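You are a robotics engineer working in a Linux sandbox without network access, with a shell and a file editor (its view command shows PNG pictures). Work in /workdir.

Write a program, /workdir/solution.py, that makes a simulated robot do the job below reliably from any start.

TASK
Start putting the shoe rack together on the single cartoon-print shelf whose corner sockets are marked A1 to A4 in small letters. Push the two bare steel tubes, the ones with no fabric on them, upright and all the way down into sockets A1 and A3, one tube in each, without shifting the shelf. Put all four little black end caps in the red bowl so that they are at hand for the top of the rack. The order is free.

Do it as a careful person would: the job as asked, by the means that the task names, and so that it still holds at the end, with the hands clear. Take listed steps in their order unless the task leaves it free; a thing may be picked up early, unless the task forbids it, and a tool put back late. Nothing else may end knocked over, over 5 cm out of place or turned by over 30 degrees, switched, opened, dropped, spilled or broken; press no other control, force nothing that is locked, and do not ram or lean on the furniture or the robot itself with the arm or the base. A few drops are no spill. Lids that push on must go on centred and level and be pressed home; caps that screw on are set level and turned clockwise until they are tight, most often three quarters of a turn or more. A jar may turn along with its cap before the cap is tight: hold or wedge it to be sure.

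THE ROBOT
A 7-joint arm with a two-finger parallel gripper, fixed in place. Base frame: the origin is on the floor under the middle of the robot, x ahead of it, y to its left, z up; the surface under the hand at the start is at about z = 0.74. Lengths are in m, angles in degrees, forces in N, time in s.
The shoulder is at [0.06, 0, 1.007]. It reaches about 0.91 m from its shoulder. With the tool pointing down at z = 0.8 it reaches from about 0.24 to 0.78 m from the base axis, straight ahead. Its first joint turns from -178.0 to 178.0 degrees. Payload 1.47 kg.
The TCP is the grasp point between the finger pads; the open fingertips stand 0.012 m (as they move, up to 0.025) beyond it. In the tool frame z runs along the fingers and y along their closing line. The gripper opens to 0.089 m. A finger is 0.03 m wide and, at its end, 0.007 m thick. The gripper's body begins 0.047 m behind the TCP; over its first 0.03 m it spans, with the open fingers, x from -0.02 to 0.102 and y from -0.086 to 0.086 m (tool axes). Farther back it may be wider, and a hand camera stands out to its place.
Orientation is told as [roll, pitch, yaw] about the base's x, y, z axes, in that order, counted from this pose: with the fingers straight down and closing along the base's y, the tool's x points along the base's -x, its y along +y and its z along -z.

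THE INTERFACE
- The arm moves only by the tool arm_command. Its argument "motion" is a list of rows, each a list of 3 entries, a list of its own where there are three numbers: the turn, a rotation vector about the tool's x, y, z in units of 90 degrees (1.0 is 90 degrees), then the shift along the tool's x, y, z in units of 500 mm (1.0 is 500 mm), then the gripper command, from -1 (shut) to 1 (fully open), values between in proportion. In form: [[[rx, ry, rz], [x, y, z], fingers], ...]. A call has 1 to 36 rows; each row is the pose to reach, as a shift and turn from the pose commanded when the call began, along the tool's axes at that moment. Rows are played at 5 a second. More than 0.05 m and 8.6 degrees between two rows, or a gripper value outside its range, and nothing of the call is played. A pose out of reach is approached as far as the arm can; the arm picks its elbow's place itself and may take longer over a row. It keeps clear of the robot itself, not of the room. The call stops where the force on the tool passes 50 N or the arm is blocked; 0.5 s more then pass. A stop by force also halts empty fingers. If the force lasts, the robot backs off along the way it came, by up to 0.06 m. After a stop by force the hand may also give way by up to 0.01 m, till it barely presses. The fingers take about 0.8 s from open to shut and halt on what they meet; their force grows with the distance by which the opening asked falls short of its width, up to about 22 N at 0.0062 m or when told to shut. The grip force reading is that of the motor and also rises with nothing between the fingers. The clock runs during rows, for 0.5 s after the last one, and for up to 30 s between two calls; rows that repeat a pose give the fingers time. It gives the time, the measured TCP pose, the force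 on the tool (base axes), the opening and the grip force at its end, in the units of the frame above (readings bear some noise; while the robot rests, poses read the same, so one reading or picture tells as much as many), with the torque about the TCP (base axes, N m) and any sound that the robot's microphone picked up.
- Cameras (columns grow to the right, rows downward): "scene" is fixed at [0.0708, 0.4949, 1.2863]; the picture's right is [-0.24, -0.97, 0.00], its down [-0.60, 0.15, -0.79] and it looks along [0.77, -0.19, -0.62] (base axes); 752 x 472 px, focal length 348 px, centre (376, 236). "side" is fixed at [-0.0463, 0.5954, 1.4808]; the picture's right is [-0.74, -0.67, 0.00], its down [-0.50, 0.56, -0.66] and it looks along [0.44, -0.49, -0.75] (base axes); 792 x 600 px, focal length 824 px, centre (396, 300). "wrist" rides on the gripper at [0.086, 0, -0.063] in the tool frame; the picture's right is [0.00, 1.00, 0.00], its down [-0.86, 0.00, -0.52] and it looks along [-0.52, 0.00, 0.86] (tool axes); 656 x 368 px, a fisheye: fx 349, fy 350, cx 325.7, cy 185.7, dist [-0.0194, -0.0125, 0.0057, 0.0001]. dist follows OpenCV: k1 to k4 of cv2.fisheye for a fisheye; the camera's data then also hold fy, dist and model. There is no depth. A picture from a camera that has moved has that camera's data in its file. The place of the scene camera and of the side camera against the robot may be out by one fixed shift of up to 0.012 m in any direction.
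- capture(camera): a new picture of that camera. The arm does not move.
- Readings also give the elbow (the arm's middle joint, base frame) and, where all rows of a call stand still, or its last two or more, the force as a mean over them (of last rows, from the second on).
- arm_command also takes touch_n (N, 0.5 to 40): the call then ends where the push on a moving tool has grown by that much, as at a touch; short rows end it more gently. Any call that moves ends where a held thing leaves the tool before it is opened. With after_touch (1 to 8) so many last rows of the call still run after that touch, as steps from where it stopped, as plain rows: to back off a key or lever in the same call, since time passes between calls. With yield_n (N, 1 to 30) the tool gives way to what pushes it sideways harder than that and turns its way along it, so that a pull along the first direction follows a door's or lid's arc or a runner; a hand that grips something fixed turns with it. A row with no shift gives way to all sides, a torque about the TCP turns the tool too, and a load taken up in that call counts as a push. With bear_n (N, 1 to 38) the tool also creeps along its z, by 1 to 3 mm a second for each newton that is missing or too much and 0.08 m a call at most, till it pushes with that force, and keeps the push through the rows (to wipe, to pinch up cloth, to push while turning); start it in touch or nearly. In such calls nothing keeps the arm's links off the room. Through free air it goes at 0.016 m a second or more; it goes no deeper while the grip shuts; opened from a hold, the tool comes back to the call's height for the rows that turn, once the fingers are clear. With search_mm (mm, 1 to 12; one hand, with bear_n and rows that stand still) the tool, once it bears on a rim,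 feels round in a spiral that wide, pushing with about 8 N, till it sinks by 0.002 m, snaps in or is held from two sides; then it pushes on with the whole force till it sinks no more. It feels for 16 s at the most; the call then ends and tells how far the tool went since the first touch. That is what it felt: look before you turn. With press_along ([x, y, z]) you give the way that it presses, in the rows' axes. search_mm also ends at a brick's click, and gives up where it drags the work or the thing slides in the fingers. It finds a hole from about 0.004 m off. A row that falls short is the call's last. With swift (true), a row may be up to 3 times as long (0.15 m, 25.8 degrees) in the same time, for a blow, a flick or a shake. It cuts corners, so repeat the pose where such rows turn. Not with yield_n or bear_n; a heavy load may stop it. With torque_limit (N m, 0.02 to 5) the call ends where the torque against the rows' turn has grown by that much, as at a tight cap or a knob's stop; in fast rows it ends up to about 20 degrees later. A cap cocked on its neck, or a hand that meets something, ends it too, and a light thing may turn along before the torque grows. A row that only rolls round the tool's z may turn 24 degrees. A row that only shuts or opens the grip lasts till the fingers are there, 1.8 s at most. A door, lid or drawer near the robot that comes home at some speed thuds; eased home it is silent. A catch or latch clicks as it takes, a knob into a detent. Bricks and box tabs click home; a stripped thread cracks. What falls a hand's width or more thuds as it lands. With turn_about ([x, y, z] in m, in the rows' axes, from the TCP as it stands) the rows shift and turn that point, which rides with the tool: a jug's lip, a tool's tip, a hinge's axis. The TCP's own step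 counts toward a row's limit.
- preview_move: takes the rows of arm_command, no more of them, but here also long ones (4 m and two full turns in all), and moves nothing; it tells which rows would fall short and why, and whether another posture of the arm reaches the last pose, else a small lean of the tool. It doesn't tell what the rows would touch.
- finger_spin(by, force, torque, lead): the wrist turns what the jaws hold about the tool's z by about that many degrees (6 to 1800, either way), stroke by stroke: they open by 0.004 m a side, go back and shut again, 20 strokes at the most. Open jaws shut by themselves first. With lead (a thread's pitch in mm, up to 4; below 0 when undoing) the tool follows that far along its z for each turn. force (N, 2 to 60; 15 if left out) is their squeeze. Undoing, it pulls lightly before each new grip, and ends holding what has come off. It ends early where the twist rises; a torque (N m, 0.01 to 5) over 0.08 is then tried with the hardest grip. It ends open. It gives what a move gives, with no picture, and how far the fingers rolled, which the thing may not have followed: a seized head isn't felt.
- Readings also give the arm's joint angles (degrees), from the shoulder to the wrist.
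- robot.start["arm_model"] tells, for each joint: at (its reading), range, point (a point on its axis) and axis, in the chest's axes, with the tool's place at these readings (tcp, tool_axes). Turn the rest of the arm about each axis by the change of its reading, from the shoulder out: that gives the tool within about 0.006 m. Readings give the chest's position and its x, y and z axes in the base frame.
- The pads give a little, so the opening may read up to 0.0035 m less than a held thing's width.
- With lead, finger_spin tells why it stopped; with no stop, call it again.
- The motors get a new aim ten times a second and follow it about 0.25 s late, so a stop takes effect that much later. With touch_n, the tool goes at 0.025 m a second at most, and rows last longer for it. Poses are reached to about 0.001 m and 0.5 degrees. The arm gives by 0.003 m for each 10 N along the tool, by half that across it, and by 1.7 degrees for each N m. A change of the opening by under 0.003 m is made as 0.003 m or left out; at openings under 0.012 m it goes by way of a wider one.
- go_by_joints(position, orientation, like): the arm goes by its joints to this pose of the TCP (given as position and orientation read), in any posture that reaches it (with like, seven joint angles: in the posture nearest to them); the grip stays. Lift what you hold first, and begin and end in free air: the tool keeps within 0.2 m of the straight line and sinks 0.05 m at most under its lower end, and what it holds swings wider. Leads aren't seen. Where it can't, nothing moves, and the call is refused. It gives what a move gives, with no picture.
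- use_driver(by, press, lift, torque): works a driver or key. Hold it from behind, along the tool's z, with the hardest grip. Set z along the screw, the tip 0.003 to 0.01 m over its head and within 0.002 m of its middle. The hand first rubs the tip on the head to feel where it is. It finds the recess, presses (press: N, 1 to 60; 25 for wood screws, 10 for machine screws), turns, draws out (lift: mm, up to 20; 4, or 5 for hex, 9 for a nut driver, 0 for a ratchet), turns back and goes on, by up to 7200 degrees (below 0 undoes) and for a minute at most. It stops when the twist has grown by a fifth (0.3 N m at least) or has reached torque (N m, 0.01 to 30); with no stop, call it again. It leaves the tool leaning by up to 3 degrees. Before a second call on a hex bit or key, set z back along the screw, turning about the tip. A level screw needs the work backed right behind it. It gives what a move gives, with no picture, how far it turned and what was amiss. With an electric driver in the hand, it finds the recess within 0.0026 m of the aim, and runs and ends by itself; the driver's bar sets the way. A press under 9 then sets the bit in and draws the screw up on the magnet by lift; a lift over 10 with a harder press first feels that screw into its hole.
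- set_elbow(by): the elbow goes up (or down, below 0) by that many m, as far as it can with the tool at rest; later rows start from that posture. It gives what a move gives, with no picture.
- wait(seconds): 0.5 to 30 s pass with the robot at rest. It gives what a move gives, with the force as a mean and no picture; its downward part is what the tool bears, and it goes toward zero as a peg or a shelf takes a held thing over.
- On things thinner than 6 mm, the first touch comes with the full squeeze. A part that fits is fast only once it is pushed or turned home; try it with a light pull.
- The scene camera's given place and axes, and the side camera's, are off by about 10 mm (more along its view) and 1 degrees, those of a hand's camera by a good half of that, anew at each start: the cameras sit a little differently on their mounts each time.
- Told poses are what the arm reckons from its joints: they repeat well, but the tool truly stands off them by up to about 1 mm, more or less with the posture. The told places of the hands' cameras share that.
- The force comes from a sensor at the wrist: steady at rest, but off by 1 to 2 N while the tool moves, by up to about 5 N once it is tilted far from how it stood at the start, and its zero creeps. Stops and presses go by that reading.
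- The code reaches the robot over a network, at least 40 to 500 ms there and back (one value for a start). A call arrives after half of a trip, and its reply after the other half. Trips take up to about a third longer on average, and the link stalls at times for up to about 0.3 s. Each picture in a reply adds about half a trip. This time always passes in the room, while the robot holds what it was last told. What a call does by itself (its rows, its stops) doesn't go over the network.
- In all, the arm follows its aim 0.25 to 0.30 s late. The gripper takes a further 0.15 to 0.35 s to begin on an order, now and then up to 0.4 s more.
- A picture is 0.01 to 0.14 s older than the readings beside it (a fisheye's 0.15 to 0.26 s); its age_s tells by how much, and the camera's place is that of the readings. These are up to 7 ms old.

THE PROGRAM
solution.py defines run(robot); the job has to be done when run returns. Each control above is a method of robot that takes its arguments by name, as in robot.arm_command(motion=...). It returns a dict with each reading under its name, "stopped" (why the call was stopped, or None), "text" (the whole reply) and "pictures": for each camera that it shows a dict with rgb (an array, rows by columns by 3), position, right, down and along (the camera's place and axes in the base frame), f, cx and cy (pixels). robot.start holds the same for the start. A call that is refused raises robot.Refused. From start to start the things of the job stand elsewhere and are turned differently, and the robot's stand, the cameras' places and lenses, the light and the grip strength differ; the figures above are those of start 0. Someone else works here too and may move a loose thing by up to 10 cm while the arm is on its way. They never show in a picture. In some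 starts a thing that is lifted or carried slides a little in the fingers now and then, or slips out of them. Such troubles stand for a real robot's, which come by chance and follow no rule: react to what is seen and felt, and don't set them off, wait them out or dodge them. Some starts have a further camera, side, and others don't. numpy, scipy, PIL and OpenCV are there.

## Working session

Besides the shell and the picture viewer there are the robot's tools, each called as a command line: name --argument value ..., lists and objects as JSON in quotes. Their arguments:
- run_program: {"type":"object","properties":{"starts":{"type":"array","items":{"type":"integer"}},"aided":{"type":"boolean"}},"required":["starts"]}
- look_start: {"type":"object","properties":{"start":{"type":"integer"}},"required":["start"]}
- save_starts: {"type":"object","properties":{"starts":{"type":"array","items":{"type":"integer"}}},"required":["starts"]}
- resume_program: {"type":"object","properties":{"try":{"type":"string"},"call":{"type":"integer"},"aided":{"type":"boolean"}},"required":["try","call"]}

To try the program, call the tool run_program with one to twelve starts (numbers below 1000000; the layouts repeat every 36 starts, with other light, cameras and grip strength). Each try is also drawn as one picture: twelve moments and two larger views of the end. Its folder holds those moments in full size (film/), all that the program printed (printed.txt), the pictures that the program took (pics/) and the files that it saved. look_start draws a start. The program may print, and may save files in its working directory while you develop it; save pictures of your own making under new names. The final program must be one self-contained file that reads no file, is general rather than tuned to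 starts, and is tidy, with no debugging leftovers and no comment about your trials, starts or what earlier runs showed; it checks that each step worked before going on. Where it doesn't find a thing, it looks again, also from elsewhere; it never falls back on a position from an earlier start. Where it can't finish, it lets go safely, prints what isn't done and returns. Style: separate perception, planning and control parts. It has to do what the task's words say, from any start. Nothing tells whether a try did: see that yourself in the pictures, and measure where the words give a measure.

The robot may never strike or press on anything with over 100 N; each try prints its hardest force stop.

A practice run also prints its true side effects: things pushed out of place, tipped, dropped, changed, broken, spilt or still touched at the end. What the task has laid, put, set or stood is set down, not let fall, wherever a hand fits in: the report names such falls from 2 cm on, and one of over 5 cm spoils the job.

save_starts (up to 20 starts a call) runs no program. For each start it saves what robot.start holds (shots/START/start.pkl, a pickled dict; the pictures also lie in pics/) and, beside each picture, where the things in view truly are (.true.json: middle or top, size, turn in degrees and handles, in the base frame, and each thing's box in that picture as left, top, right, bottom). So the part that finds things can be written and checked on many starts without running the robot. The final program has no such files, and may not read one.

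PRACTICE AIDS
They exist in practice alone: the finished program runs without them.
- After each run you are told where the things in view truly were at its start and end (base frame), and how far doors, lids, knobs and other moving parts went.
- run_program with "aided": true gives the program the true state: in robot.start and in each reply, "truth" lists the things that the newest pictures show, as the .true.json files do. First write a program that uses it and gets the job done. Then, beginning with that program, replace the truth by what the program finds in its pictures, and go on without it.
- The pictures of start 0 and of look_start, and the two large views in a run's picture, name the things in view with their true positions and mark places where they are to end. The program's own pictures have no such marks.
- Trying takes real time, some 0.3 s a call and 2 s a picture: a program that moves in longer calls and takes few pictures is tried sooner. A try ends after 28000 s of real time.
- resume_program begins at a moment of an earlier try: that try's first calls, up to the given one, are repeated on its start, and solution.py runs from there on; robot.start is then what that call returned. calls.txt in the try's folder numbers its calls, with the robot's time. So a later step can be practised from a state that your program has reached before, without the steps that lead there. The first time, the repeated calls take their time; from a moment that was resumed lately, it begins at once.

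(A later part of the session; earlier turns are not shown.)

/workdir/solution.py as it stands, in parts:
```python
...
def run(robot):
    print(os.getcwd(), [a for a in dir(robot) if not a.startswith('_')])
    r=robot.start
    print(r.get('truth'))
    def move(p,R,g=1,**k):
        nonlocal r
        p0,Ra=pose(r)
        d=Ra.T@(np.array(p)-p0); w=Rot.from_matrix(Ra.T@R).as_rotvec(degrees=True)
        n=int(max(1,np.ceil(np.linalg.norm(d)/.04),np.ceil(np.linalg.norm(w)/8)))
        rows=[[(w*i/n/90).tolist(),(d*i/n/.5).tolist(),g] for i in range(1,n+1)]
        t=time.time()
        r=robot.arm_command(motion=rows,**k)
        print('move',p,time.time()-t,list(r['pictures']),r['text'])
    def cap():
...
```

run_program --starts '[0]' --aided true

```text
start 0: the program ran to its end; ended at 25 s after 15 calls; force stops 0; side effects: none; picture: runs/003_start0/film.png
truly, at the start (base frame, m): short steel tube middle [0.336, 0.148, 0.745], turned -157.0 degrees; socket marked A1 top [0.57, -0.016, 0.76], turned 5.0 degrees; short steel tube middle [0.373, 0.059, 0.745], turned -5.0 degrees; socket marked A3 top [0.533, 0.406, 0.76], turned 5.0 degrees; end cap middle [0.421, 0.264, 0.748], turned 146.0 degrees; plastic bowl middle [0.362, -0.077, 0.764], turned 125.0 degrees; end cap middle [0.277, 0.295, 0.748], turned 1.0 degrees; end cap middle [0.429, 0.378, 0.748], turned -48.0 degrees; end cap middle [0.333, 0.447, 0.748], turned -48.0 degrees
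truly, at the end (base frame, m): short steel tube middle [0.336, 0.148, 0.745], turned -157.0 degrees; socket marked A1 top [0.57, -0.016, 0.76], turned 5.0 degrees; short steel tube middle [0.373, 0.059, 0.745], turned -5.0 degrees; socket marked A3 top [0.533, 0.406, 0.76], turned 5.0 degrees; end cap middle [0.421, 0.264, 0.748], turned 146.0 degrees; plastic bowl middle [0.362, -0.077, 0.764], turned 125.0 degrees; end cap middle [0.277, 0.295, 0.748], turned 1.0 degrees; end cap middle [0.429, 0.378, 0.748], turned -48.0 degrees; end cap middle [0.333, 0.447, 0.748], turned -48.0 degrees; A-marked shoe rack shelf middle [0.665, 0.205, 0.759], turned 5.0 degrees
osition: [-0.0001, 0.0, 1.0072]
chest axes: [[1.0, 0.0, 0.0], [0.0, 1.0, 0.0], [0.0, 0.0, 1.0]]
move [0.421, 0.264, 0.82] 0.5089688301086426 [] time_s: 15.5
position: [0.4198, 0.2646, 0.8211]
orientation: [0.2, -0.1, 4.8]
contact_force: [0.3, 0.0, -0.1]
ft_torque: [-0.01, 0.05, 0.0]
gripper_width: 0.0889
grip_force: 0.1
joint angles: [57.6, 9.5, -21.3, 132.9, 5.7, 38.2, -152.7]
elbow: [0.1279, 0.0711, 1.2879]
joints allow a turn about the tool's z of: [360.0, -20.0]
chest position: [-0.0001, 0.0, 1.0072]
chest axes: [[1.0, 0.0, 0.0], [0.0, 1.0, 0.0], [0.0, 0.0, 1.0]]
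move [0.421, 0.264, 0.79] 0.4065883159637451 [] time_s: 17.0
position: [0.4207, 0.2639, 0.7897]
orientation: [-0.2, 0.3, 5.1]
contact_force: [0.1, 0.1, 0.0]
ft_torque: [0.0, 0.01, -0.01]
gripper_width: 0.0307
grip_force: 0.0
joint angles: [56.2, 14.3, -19.7, 132.9, 8.5, 34.3, -155.1]
elbow: [0.1419, 0.09, 1.279]
joints allow a turn about the tool's z of: [360.0, -20.0]
chest position: [-0.0001, 0.0, 1.0072]
chest axes: [[1.0, 0.0, 0.0], [0.0, 1.0, 0.0], [0.0, 0.0, 1.0]]
move [0.373, 0.059, 0.8] 0.49427366256713867 [] time_s: 19.0
position: [0.3732, 0.0593, 0.799]
orientation: [0.3, -0.2, -5.1]
contact_force: [0.1, 0.1, -0.1]
ft_torque: [-0.02, 0.02, -0.01]
gripper_width: 0.0109
grip_force: 0.0
joint angles: [44.5, -11.2, -36.3, 159.3, -12.7, 30.1, -155.3]
elbow: [0.071, -0.0329, 1.3031]
joints allow a turn about the tool's z of: [340.0, -60.0]
chest position: [-0.0001, 0.0, 1.0072]
chest axes: [[1.0, 0.0, 0.0], [0.0, 1.0, 0.0], [0.0, 0.0, 1.0]]
move [0.373, 0.059, 0.85] 0.49932265281677246 [] time_s: 20.1
position: [0.3739, 0.0592, 0.8509]
orientation: [-0.2, -0.1, -5.2]
contact_force: [0.2, 0.2, 0.3]
ft_torque: [-0.03, 0.03, -0.01]
gripper_width: 0.0
grip_force: 18.3
joint angles: [41.6, -21.3, -32.3, 156.2, -16.8, 43.3, -151.2]
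elbow: [0.03, -0.064, 1.2961]
joints allow a turn about the tool's z of: [360.0, -60.0]
chest position: [-0.0001, 0.0, 1.0072]
chest axes: [[1.0, 0.0, 0.0], [0.0, 1.0, 0.0], [0.0, 0.0, 1.0]]
every row is in reach
1.3180046081542969 time_s: 24.7
position: [0.5001, 0.2, 1.0]
orientation: [-0.2, -0.2, 179.9]
contact_force: [0.1, 0.1, -0.2]
ft_torque: [-0.01, 0.02, -0.01]
gripper_width: 0.0
grip_force: 18.2
joint angles: [32.4, 1.6, -8.2, 109.7, 0.5, 68.8, 24.1]
elbow: [0.1149, 0.0259, 1.2981]
chest position: [-0.0001, 0.0, 1.0072]
chest axes: [[1.0, 0.0, 0.0], [0.0, 1.0, 0.0], [0.0, 0.0, 1.0]]
cap 1.016801357269287 taken ['stopped', 'text', 'taken', 'truth', 'pictures']
```

```bash
cd /workdir; ls -R runs/003_start0; head -c 3500 runs/003_start0/printed.txt; cat runs/003_start0/calls.txt | cut -c1-200
sed -i "s/print('move',p,time.time()-t,list(r\['pictures'\]),r\['text'\])/print('move',p,r['position'],r['orientation'],r['joint angles'],list(r)); cap()/" solution.py; sed -i "s/    print(r.get('truth'))//" solution.py
```

```text
runs/003_start0:
calls.txt
film
film.png
pics
printed.txt
solution.py

runs/003_start0/film:
00_0s.png
01_0s.png
02_7s.png
03_7s.png
04_12s.png
05_12s.png
06_19s.png
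07_19s.png
08_25s.png
09_25s.png
10_25s.png
11_25s.png

runs/003_start0/pics:
000_scene.json
000_scene.png
000_side.json
000_side.png
000_wrist.json
000_wrist.png
002_wrist.json
002_wrist.png
019_wrist.json
019_wrist.png
/workdir/runs/003_start0 ['Refused', 'start']
[{'name': 'short steel tube', 'centre': [0.336, 0.148, 0.745], 'size': [0.165, 0.01, 0.01], 'yaw': -157.0, 'tilt': 0, 'foot_top_z': [0.74, 0.75]}, {'name': 'socket marked A1', 'top': [0.57, -0.016, 0.76], 'size': [0.012, 0.012], 'yaw': 5.0}, {'name': 'short steel tube', 'centre': [0.373, 0.059, 0.745], 'size': [0.165, 0.01, 0.01], 'yaw': -5.0, 'tilt': 0, 'foot_top_z': [0.74, 0.75]}, {'name': 'socket marked A3', 'top': [0.533, 0.406, 0.76], 'size': [0.012, 0.012], 'yaw': 5.0}, {'name': 'end cap', 'centre': [0.421, 0.264, 0.748], 'size': [0.016, 0.016, 0.017], 'yaw': 146.0, 'tilt': 0, 'foot_top_z': [0.74, 0.757]}, {'name': 'plastic bowl', 'centre': [0.362, -0.077, 0.764], 'size': [0.136, 0.133, 0.048], 'yaw': 125.0, 'tilt': 0, 'foot_top_z': [0.74, 0.788]}, {'name': 'end cap', 'centre': [0.277, 0.295, 0.748], 'size': [0.016, 0.016, 0.017], 'yaw': 1.0, 'tilt': 0, 'foot_top_z': [0.74, 0.757]}, {'name': 'end cap', 'centre': [0.429, 0.378, 0.748], 'size': [0.016, 0.016, 0.017], 'yaw': -48.0, 'tilt': 0, 'foot_top_z': [0.74, 0.757]}, {'name': 'end cap', 'centre': [0.333, 0.447, 0.748], 'size': [0.016, 0.016, 0.017], 'yaw': -48.0, 'tilt': 0, 'foot_top_z': [0.74, 0.757]}]
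move [0.5, -0.016, 0.95] 0.8208169937133789 [] time_s: 3.1
position: [0.4998, -0.015, 0.95]
orientation: [0.1, -0.2, -19.8]
contact_force: [0.0, -0.1, 0.1]
ft_torque: [0.01, -0.01, -0.01]
gripper_width: 0.0889
grip_force: 0.0
joint angles: [43.0, -6.5, -43.7, 125.1, -5.2, 59.5, -158.0]
elbow: [0.0879, -0.0228, 1.302]
joints allow a turn about the tool's z of: [330.0, -60.0]
chest position: [-0.0001, 0.0, 1.0072]
chest axes: [[1.0, 0.0, 0.0], [0.0, 1.0, 0.0], [0.0, 0.0, 1.0]]
cap 0.8815362453460693 taken ['stopped', 'text', 'taken', 'truth', 'pictures']
move [0.57, -0.016, 0.86] 0.38283824920654297 [] time_s: 4.8
position: [0.5706, -0.0168, 0.86]
orientation: [-0.1, 0.3, -20.2]
contact_force: [0.6, 0.3, -0.5]
ft_torque: [-0.05, 0.05, 0.01]
gripper_width: 0.0889
grip_force: 0.2
joint angles: [36.4, 19.9, -41.0, 115.7, 16.8, 50.5, -173.6]
elbow: [0.191, 0.0542, 1.2689]
joints allow a turn about the tool's z of: [360.0, 0.0]
chest position: [-0.0001, 0.0, 1.0072]
chest axes: [[1.0, 0.0, 0.0], [0.0, 1.0, 0.0], [0.0, 0.0, 1.0]]
move [0.57, -0.016, 0.81] 0.48413538932800293 [] time_s: 6.7
position: [0.5695, -0.0166, 0.8097]
orientation: [0.0, -0.2, -20.2]
contact_force: [0.2, 0.3, -0.1]
ft_torque: [-0.04, 0.03, -0.01]
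gripper_width: 0.0889
grip_force: 0.1
joint angles: [30.9, 24.1, -34.3, 118.3, 19.7, 43.0, -175.5]
elbow: [0.2121, 0.056, 1.2569]
joints allow a turn about the tool's z of: [360.0, 0.0]
chest position: [-0.0001, 0.0, 1.0072]
chest axes: [[1.0, 0.0, 0.0], [0.0, 1.0, 0.0], [0.0, 0.0, 1.0]]
move [0.57, -0.016, 0.9] 0.47338438034057617 [] time_s: 8.1
position: [0.5697, -0.016, 0.901]
orientation: [0.1, 0.0, -19.7]
contact_force: [-0.2, 0.3, -0.3]
ft_torque: [-0.04, -0.02, -0.01]
gripper_width: 0.0889
grip_force: 0.0
joint angles: [32.9, 14.2, -37.0, 113.8, 10.5, 55.1, -169.6]
elbow: [0.172, 0.0349, 1.2809]
joints allow a turn about the tool's z of: [360.0, -10.0]
chest position: [-0.0001, 0.0, 1.0072]
chest axes: [[1.0, 0.0, 0.0], [0.0, 1.0, 0.0], [0.0, 0.0, 1.0]]
move [0.533, 0.406, 0.9] 0.7799303531646729 [] time_s: 11.1
position: [0.5343, 0.4066, 0.8999]
orientation: [-0.2, 0.1, 4.7]
contact_force: [0.2, 0.3, 0.2]
ft_torque: [-0.04, 0.01, -0.01]
gripper_width: 0.0889
grip_force: 0.1
joint angles: [54.4, 35.0, -18.8, 81.1, 11.6, 1 3.1 s arm_command
2 3.3 s capture
3 4.8 s arm_command
4 6.7 s arm_command
5 8.1 s arm_command
6 11.1 s arm_command
7 12.4 s arm_command
8 13.8 s arm_command
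9 15.5 s arm_command
10 17.0 s arm_command
11 19.0 s arm_command
12 20.1 s arm_command
13 20.3 s preview_move
14 24.7 s go_by_joints
15 24.9 s capture
```

run_program --starts '[0]' --aided true

```text
start 0: the program ran to its end; ended at 29 s after 26 calls; force stops 0; side effects: none; picture: runs/004_start0/film.png
truly, at the start (base frame, m): short steel tube middle [0.336, 0.148, 0.745], turned -157.0 degrees; socket marked A1 top [0.57, -0.016, 0.76], turned 5.0 degrees; short steel tube middle [0.373, 0.059, 0.745], turned -5.0 degrees; socket marked A3 top [0.533, 0.406, 0.76], turned 5.0 degrees; end cap middle [0.421, 0.264, 0.748], turned 146.0 degrees; plastic bowl middle [0.362, -0.077, 0.764], turned 125.0 degrees; end cap middle [0.277, 0.295, 0.748], turned 1.0 degrees; end cap middle [0.429, 0.378, 0.748], turned -48.0 degrees; end cap middle [0.333, 0.447, 0.748], turned -48.0 degrees
truly, at the end (base frame, m): short steel tube middle [0.336, 0.148, 0.745], turned -157.0 degrees; socket marked A1 top [0.57, -0.016, 0.76], turned 5.0 degrees; short steel tube middle [0.373, 0.059, 0.745], turned -5.0 degrees; socket marked A3 top [0.533, 0.406, 0.76], turned 5.0 degrees; end cap middle [0.421, 0.264, 0.748], turned 146.0 degrees; plastic bowl middle [0.362, -0.077, 0.764], turned 125.0 degrees; end cap middle [0.277, 0.295, 0.748], turned 1.0 degrees; end cap middle [0.429, 0.378, 0.748], turned -48.0 degrees; end cap middle [0.333, 0.447, 0.748], turned -48.0 degrees; A-marked shoe rack shelf middle [0.665, 0.205, 0.759], turned 5.0 degrees
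entation', 'contact_force', 'ft_torque', 'gripper_width', 'grip_force', 'joint angles', 'elbow', "joints allow a turn about the tool's z of", 'chest position', 'chest axes', 'truth', 'pictures']
cap 0.6054377555847168 taken ['stopped', 'text', 'taken', 'truth', 'pictures']
move [0.421, 0.264, 0.82] [0.4195, 0.2651, 0.8203] [0.2, -0.1, 4.7] [57.9, 9.6, -21.6, 132.9, 6.0, 38.1, -152.8] ['stopped', 'text', 'time_s', 'position', 'orientation', 'contact_force', 'ft_torque', 'gripper_width', 'grip_force', 'joint angles', 'elbow', "joints allow a turn about the tool's z of", 'chest position', 'chest axes', 'truth', 'pictures']
cap 0.662822961807251 taken ['stopped', 'text', 'taken', 'truth', 'pictures']
move [0.421, 0.264, 0.79] [0.4219, 0.2636, 0.7898] [0.0, -0.1, 4.8] [56.5, 14.2, -20.1, 133.2, 8.7, 33.7, -155.0] ['stopped', 'text', 'time_s', 'position', 'orientation', 'contact_force', 'ft_torque', 'gripper_width', 'grip_force', 'joint angles', 'elbow', "joints allow a turn about the tool's z of", 'chest position', 'chest axes', 'truth', 'pictures']
cap 0.6125741004943848 taken ['stopped', 'text', 'taken', 'truth', 'pictures']
move [0.373, 0.059, 0.8] [0.3729, 0.0589, 0.7999] [0.0, 0.0, -4.5] [44.0, -11.2, -35.6, 159.1, -12.7, 30.7, -155.6] ['stopped', 'text', 'time_s', 'position', 'orientation', 'contact_force', 'ft_torque', 'gripper_width', 'grip_force', 'joint angles', 'elbow', "joints allow a turn about the tool's z of", 'chest position', 'chest axes', 'truth', 'pictures']
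cap 0.6274981498718262 taken ['stopped', 'text', 'taken', 'truth', 'pictures']
move [0.373, 0.059, 0.85] [0.3743, 0.0595, 0.8501] [0.1, 0.0, -5.4] [41.3, -21.1, -32.1, 156.1, -16.1, 43.1, -151.7] ['stopped', 'text', 'time_s', 'position', 'orientation', 'contact_force', 'ft_torque', 'gripper_width', 'grip_force', 'joint angles', 'elbow', "joints allow a turn about the tool's z of", 'chest position', 'chest axes', 'truth', 'pictures']
cap 0.7061445713043213 taken ['stopped', 'text', 'taken', 'truth', 'pictures']
every row is in reach
1.5581746101379395 time_s: 28.6
position: [0.4997, 0.1996, 1.0]
orientation: [0.1, 0.1, -179.9]
contact_force: [0.0, 0.1, -0.2]
ft_torque: [-0.01, -0.01, -0.01]
gripper_width: 0.0
grip_force: 17.9
joint angles: [31.8, 1.4, -7.4, 109.8, 0.0, 68.8, 24.3]
elbow: [0.114, 0.025, 1.2991]
chest position: [-0.0001, 0.0, 1.0072]
chest axes: [[1.0, 0.0, 0.0], [0.0, 1.0, 0.0], [0.0, 0.0, 1.0]]
cap 0.7983362674713135 taken ['stopped', 'text', 'taken', 'truth', 'pictures']
```

```bash
cd /workdir; cat > sheet.py <<'E'
import sys,cv2,numpy as np,os
def sheet(files,out,cols=3,w=None):
    ims=[]
    for f in files:
        im=cv2.imread(f) if isinstance(f,str) else f
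        if w: im=cv2.resize(im,(w,int(w*im.shape[0]/im.shape[1])),interpolation=cv2.INTER_AREA)
        if isinstance(f,str): cv2.putText(im,os.path.basename(f)[:-4],(5,18),0,0.55,(0,255,0),2)
        ims.append(im)
    H=max(i.shape[0] for i in ims);W=max(i.shape[1] for i in ims)
    rows=-(-len(ims)//cols); S=np.zeros((rows*H,cols*W,3),np.uint8)
    for k,i in enumerate(ims): S[k//cols*H:k//cols*H+i.shape[0],k%cols*W:k%cols*W+i.shape[1]]=i
    cv2.imwrite(out,S)
if __name__=='__main__':
    sheet(sys.argv[4:],sys.argv[1],int(sys.argv[2]),int(sys.argv[3]) or None)
E
python3 sheet.py view/a.png 3 0 $(ls runs/004_start0/pics/*wrist.png | tail -n +3); ls runs/004_start0/pics/ | tr '\n' ' '
```

```text
000_scene.json 000_scene.png 000_side.json 000_side.png 000_wrist.json 000_wrist.png 002_wrist.json 002_wrist.png 003_wrist.json 003_wrist.png 006_wrist.json 006_wrist.png 008_wrist.json 008_wrist.png 010_wrist.json 010_wrist.png 013_wrist.json 013_wrist.png 015_wrist.json 015_wrist.png 017_wrist.json 017_wrist.png 020_wrist.json 020_wrist.png 022_wrist.json 022_wrist.png 024_wrist.json 024_wrist.png 027_wrist.json 027_wrist.png 030_wrist.json 030_wrist.png 
```

View /workdir/view/a.png

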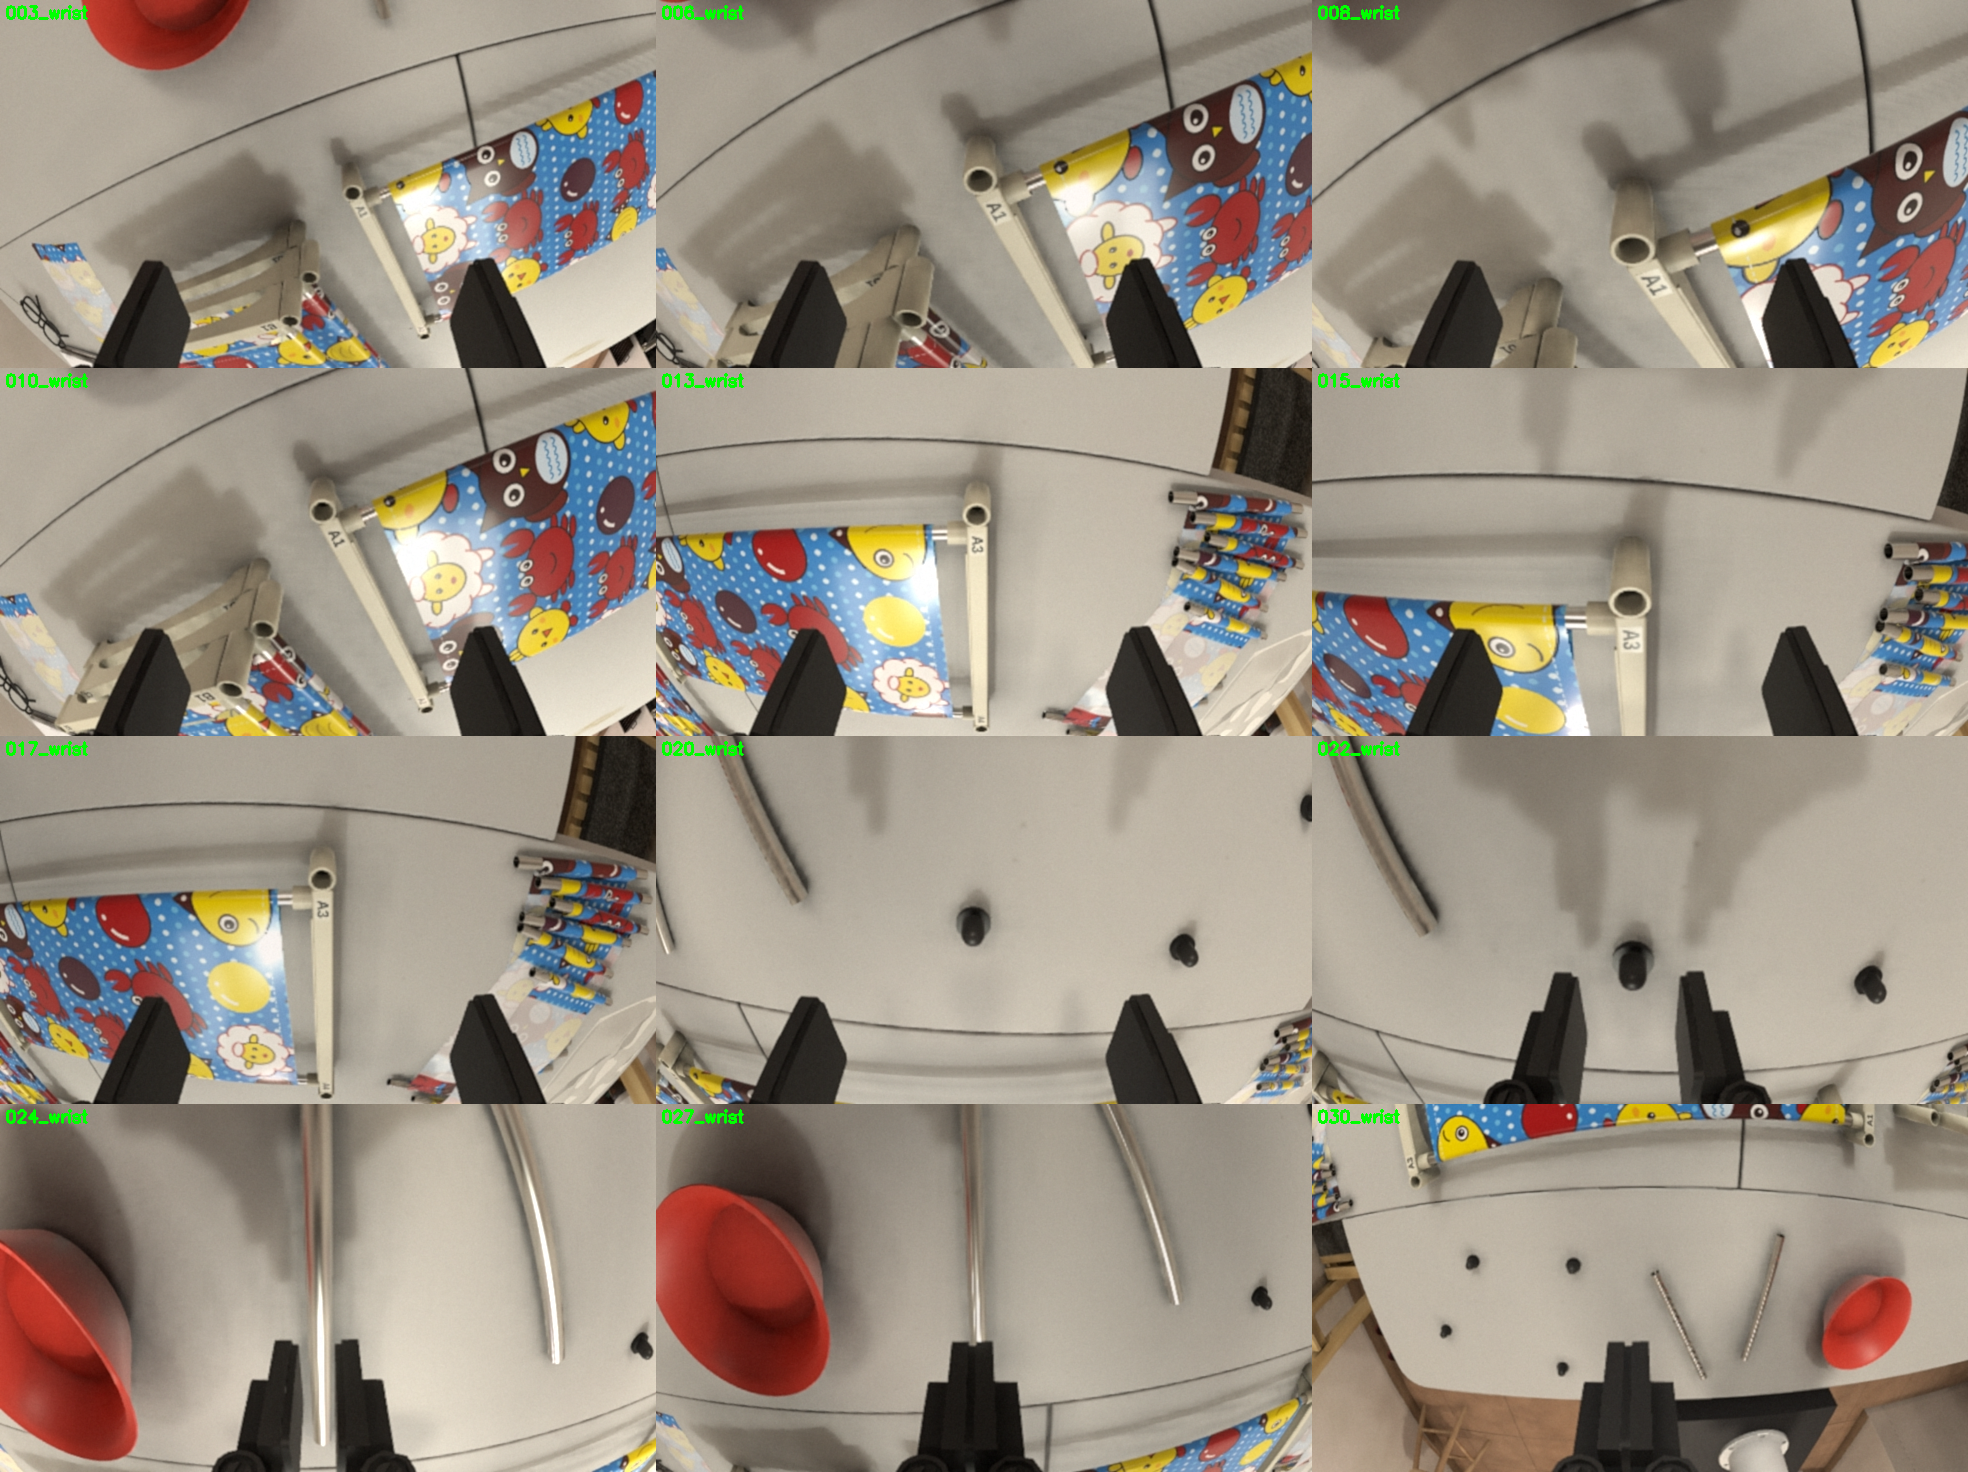

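```bash
cd /workdir; python3 - <<'E'
import cv2,numpy as np
from sheet import sheet
def crop(f,x,y,w=130,h=130,s=5):
    im=cv2.imread(f); return cv2.resize(im[max(0,y-h//2):y+h//2,x-w//2:x+w//2],None,fx=s,fy=s,interpolation=cv2.INTER_CUBIC)
d='runs/004_start0/pics/'
sheet([crop(d+'008_wrist.png',330,245),crop(d+'015_wrist.png',318,235),crop(d+'022_wrist.png',322,250),crop(d+'024_wrist.png',545,220),crop(d+'022_wrist.png',560,245),crop(d+'022_wrist.png',100,170)],'view/a.png',3)
E
```

```text
(no output)
```

View /workdir/view/a.png

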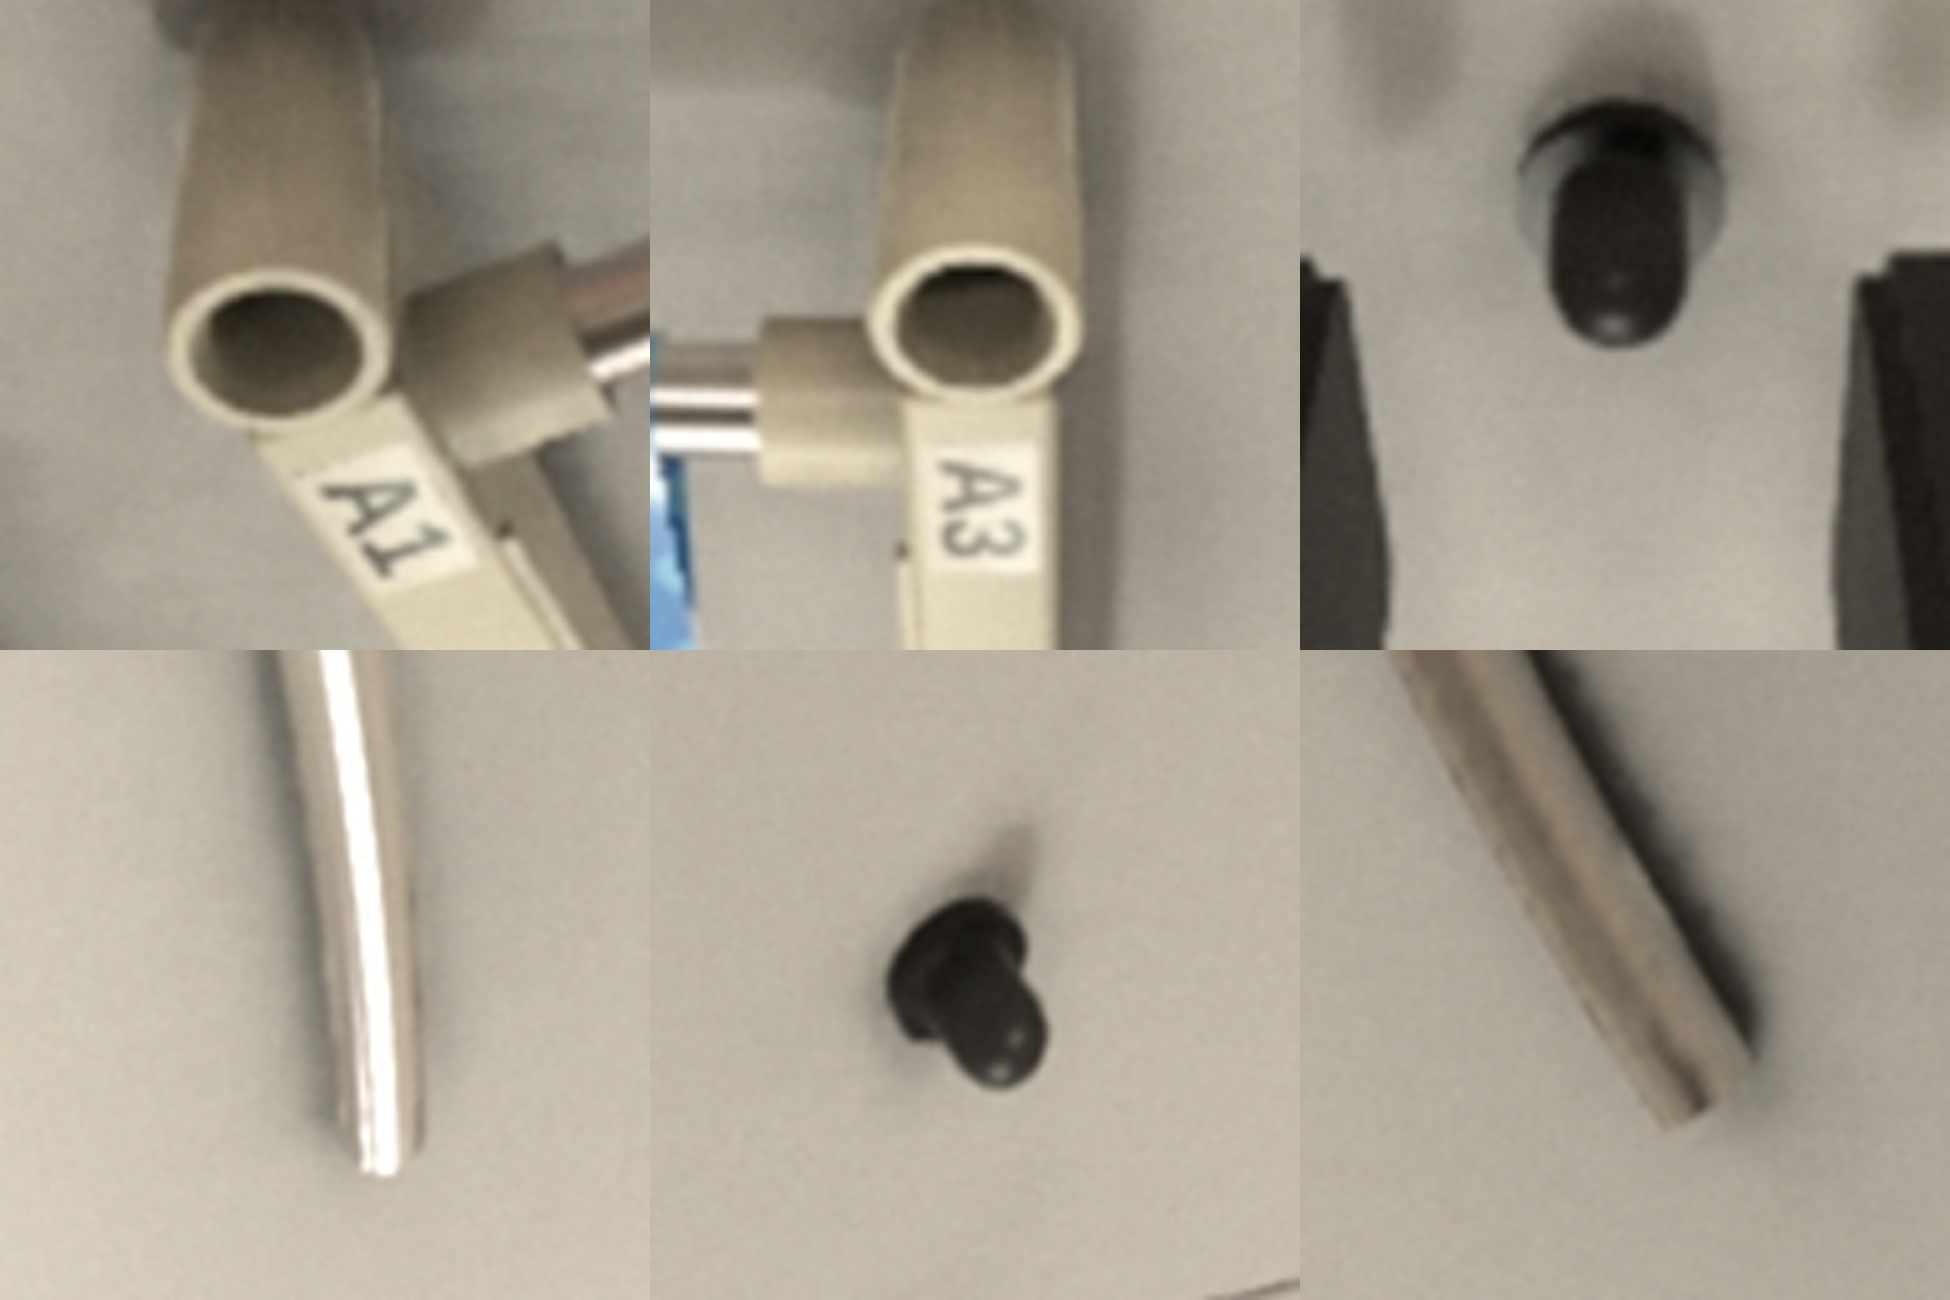

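View /workdir/runs/004_start0/film.png

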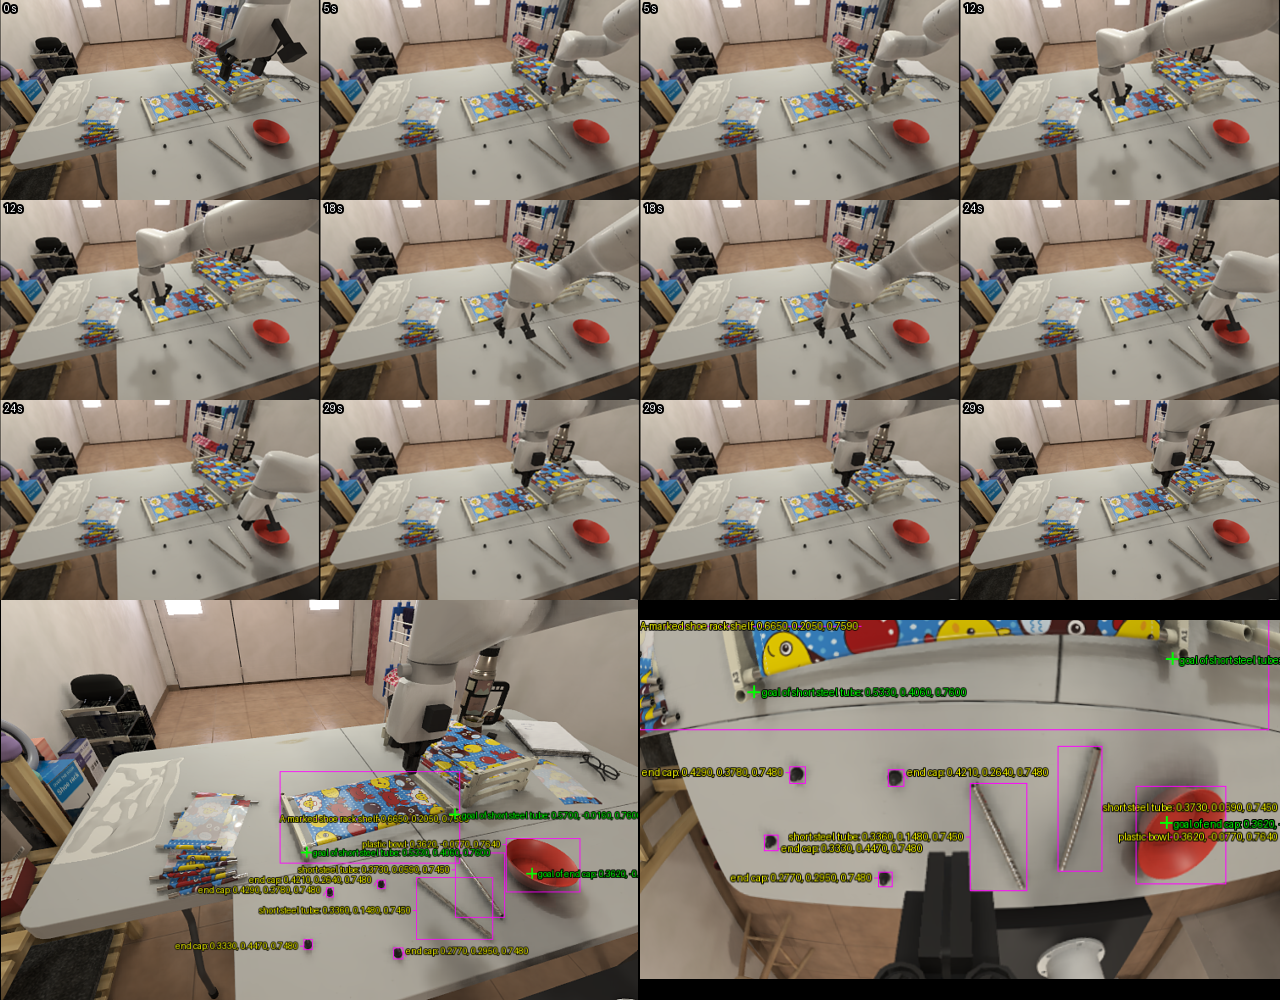

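```bash
cd /workdir; cat > solution.py <<'E'
import numpy as np, time, os, pickle
from scipy.spatial.transform import Rotation as Rot
np.set_printoptions(precision=2,suppress=True,linewidth=200)
R0=np.diag([-1.,1,-1])
def pose(r): return np.array(r['position']), Rot.from_euler('xyz',r['orientation'],degrees=True).as_matrix()@R0
def RR(yaw,pitch=0): return Rot.from_euler('xyz',[0,pitch,yaw],degrees=True).as_matrix()@R0
def run(robot):
    r=robot.start
    pc,Rc=pose(r)
    def move(p,R,g=1,hold=0,step=.04,**k):
        nonlocal r,pc,Rc
        p=np.array(p)
        d=Rc.T@(p-pc); w=Rot.from_matrix(Rc.T@R).as_rotvec(degrees=True)
        n=int(max(1,np.ceil(np.linalg.norm(d)/step),np.ceil(np.linalg.norm(w)/8)))
        rows=[[(w*i/n/90).tolist(),(d*i/n/.5).tolist(),g] for i in range(1,n+1)]
        rows+=rows[-1:]*hold
        r=robot.arm_command(motion=rows,**k)
        pm,Rm=pose(r)
        print(p*1e3,'err',(pm-p)*1e3,Rot.from_matrix(Rm@R.T).as_rotvec(degrees=True),r['contact_force'],r['gripper_width'],r['time_s'],r['stopped'])
        pc,Rc=(p,R) if not r['stopped'] else (pm,Rm)
        if r['stopped']: print(r['text'])
    def wait():
        nonlocal r
        r=robot.wait(seconds=1); pm,Rm=pose(r)
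        print('   wait err',(pm-pc)*1e3,Rot.from_matrix(Rm@Rc.T).as_rotvec(degrees=True),r['contact_force'],r['ft_torque'])
    R=RR(-20)
    move([.45,.16,.9],R); wait()
    move([.45,.16,.85],R); wait()
    move([.45,.16,.85],R); wait()
    for i in range(5): move([.45+.0003*(i+1),.16,.85],R)
    for i in range(5): move([.45,.16+.001*(i+1),.85],R)
    for i in range(4): move([.45,.16,.85-.005*i],R)
    for g in [-1,-.75,-.5,0,1]:
        move([.45,.19,.785],R,g,hold=4)
        move([.45,.19,.745],R,g,step=.002*2,touch_n=3); wait()
        move(pc,R,g)
    for pit in [30,45]:
      R=RR(180-20,-pit)
      move([.45,.19,.87],RR(-20),-.75)
      move([.45,.19,.87],RR(-90),-.75)
      move([.45,.19,.87],R,-.75)
      for g in [-.75,-.3]:
        move([.45,.19,.79],R,g,hold=4)
        move([.45,.19,.75],R,g,step=.002*2,touch_n=3); wait()
        robot.capture(camera='side');robot.capture(camera='scene')
        move(pc,R,g)
      move([.45,.19,.87],R,-.75)
      move([.45,.19,.87],RR(-90),-.75)
E
```

```text
(no output)
```

run_program --starts '[0]' --aided true

```text
start 0: the program ran to its end; ended at 111 s after 74 calls; force stops 0; side effects: none; picture: runs/005_start0/film.png
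truly, at the start (base frame, m): short steel tube middle [0.336, 0.148, 0.745], turned -157.0 degrees; socket marked A1 top [0.57, -0.016, 0.76], turned 5.0 degrees; short steel tube middle [0.373, 0.059, 0.745], turned -5.0 degrees; socket marked A3 top [0.533, 0.406, 0.76], turned 5.0 degrees; end cap middle [0.421, 0.264, 0.748], turned 146.0 degrees; plastic bowl middle [0.362, -0.077, 0.764], turned 125.0 degrees; end cap middle [0.277, 0.295, 0.748], turned 1.0 degrees; end cap middle [0.429, 0.378, 0.748], turned -48.0 degrees; end cap middle [0.333, 0.447, 0.748], turned -48.0 degrees
truly, at the end (base frame, m): short steel tube middle [0.336, 0.148, 0.745], turned -157.0 degrees; socket marked A1 top [0.572, -0.016, 0.76], turned 5.0 degrees; short steel tube middle [0.373, 0.059, 0.745], turned -5.0 degrees; socket marked A3 top [0.536, 0.405, 0.76], turned 5.0 degrees; end cap middle [0.421, 0.264, 0.748], turned 146.0 degrees; plastic bowl middle [0.362, -0.077, 0.764], turned 125.0 degrees; end cap middle [0.277, 0.295, 0.748], turned 1.0 degrees; end cap middle [0.429, 0.378, 0.748], turned -48.0 degrees; end cap middle [0.333, 0.447, 0.748], turned -48.0 degrees; A-marked shoe rack shelf middle [0.668, 0.205, 0.759], turned 5.0 degrees
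.1 -0.1] [0.1, -0.1, -0.3] 0.0109 89.2 None
[450. 190. 870.] err [ 0.5 -0.3 -0.2] [-0.07 -0.19  0.1 ] [0.4, -0.3, 0.4] 0.0109 93.0 None
[450. 190. 790.] err [ 0.7 -0.2  0.8] [-0.14 -0.8  -0.14] [0.7, 0.0, 2.9] 0.0109 95.0 None
[450. 190. 750.] err [ 0.7 -0.2 41. ] [-0.07 -0.61 -0.14] [0.5, -0.1, 1.1] 0.0109 95.8 stopped in row 1: the force on the tool changed by as much as was asked; the commanded pose now lies on the row's line, as far along as the tool got
time_s: 95.8
position: [0.4507, 0.1898, 0.791]
orientation: [-0.2, -44.4, 160.0]
contact_force: [0.5, -0.1, 1.1]
ft_torque: [-0.02, -0.08, 0.0]
gripper_width: 0.0109
grip_force: 0.1
joint angles: [31.3, 39.0, -21.4, 98.6, 33.5, 88.3, 15.0]
elbow: [0.26, 0.0991, 1.2041]
joints allow a turn about the tool's z of: [170.0, -260.0]
chest position: [-0.0001, 0.0, 1.0072]
chest axes: [[1.0, 0.0, 0.0], [0.0, 1.0, 0.0], [0.0, 0.0, 1.0]]
stopped in row 1: the force on the tool changed by as much as was asked; the commanded pose now lies on the row's line, as far along as the tool got
   wait err [-0.5  0.3  0. ] [ 0.03  0.09 -0.1 ] [0.3, -0.1, 1.0] [-0.02, -0.08, -0.02]
[450.7 189.8 791. ] err [0.8 0.2 1. ] [-0.   -0.21  0.23] [0.9, -0.7, 2.4] 0.0109 99.1 None
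[450. 190. 790.] err [0.3 0.3 0.8] [-0.   -0.42  0.16] [1.3, -1.1, 5.7] 0.0307 100.8 None
[450. 190. 750.] err [ 0.1  0.4 40.9] [ 0.03 -0.33  0.06] [0.7, -0.1, 1.1] 0.0307 101.7 stopped in row 1: the force on the tool changed by as much as was asked; the commanded pose now lies on the row's line, as far along as the tool got
time_s: 101.7
position: [0.4501, 0.1904, 0.7909]
orientation: [-0.2, -44.7, 160.2]
contact_force: [0.7, -0.1, 1.1]
ft_torque: [0.0, -0.02, -0.01]
gripper_width: 0.0307
grip_force: 0.0
joint angles: [31.1, 39.2, -21.2, 98.3, 33.3, 88.7, 14.9]
elbow: [0.261, 0.0988, 1.2029]
joints allow a turn about the tool's z of: [170.0, -260.0]
chest position: [-0.0002, 0.0, 1.0072]
chest axes: [[1.0, 0.0, 0.0001], [0.0, 1.0, 0.0], [-0.0001, 0.0, 1.0]]
stopped in row 1: the force on the tool changed by as much as was asked; the commanded pose now lies on the row's line, as far along as the tool got
   wait err [-0.2  0.1  1.1] [0.07 0.4  0.07] [-0.6, -0.4, 6.1] [-0.2, -0.73, -0.07]
[450.1 190.4 790.9] err [-0.2  0.1  0.9] [ 0.07 -0.02  0.13] [1.3, -0.1, 2.7] 0.0307 105.0 None
[450. 190. 870.] err [ 0.4 -0.8  0.4] [0.38 1.03 0.  ] [0.5, -0.2, 0.3] 0.0109 106.7 None
[450. 190. 870.] err [ 0.4 -0.6  0.2] [0.3 0.7 0. ] [0.0, -0.4, 0.2] 0.0109 110.5 None
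```

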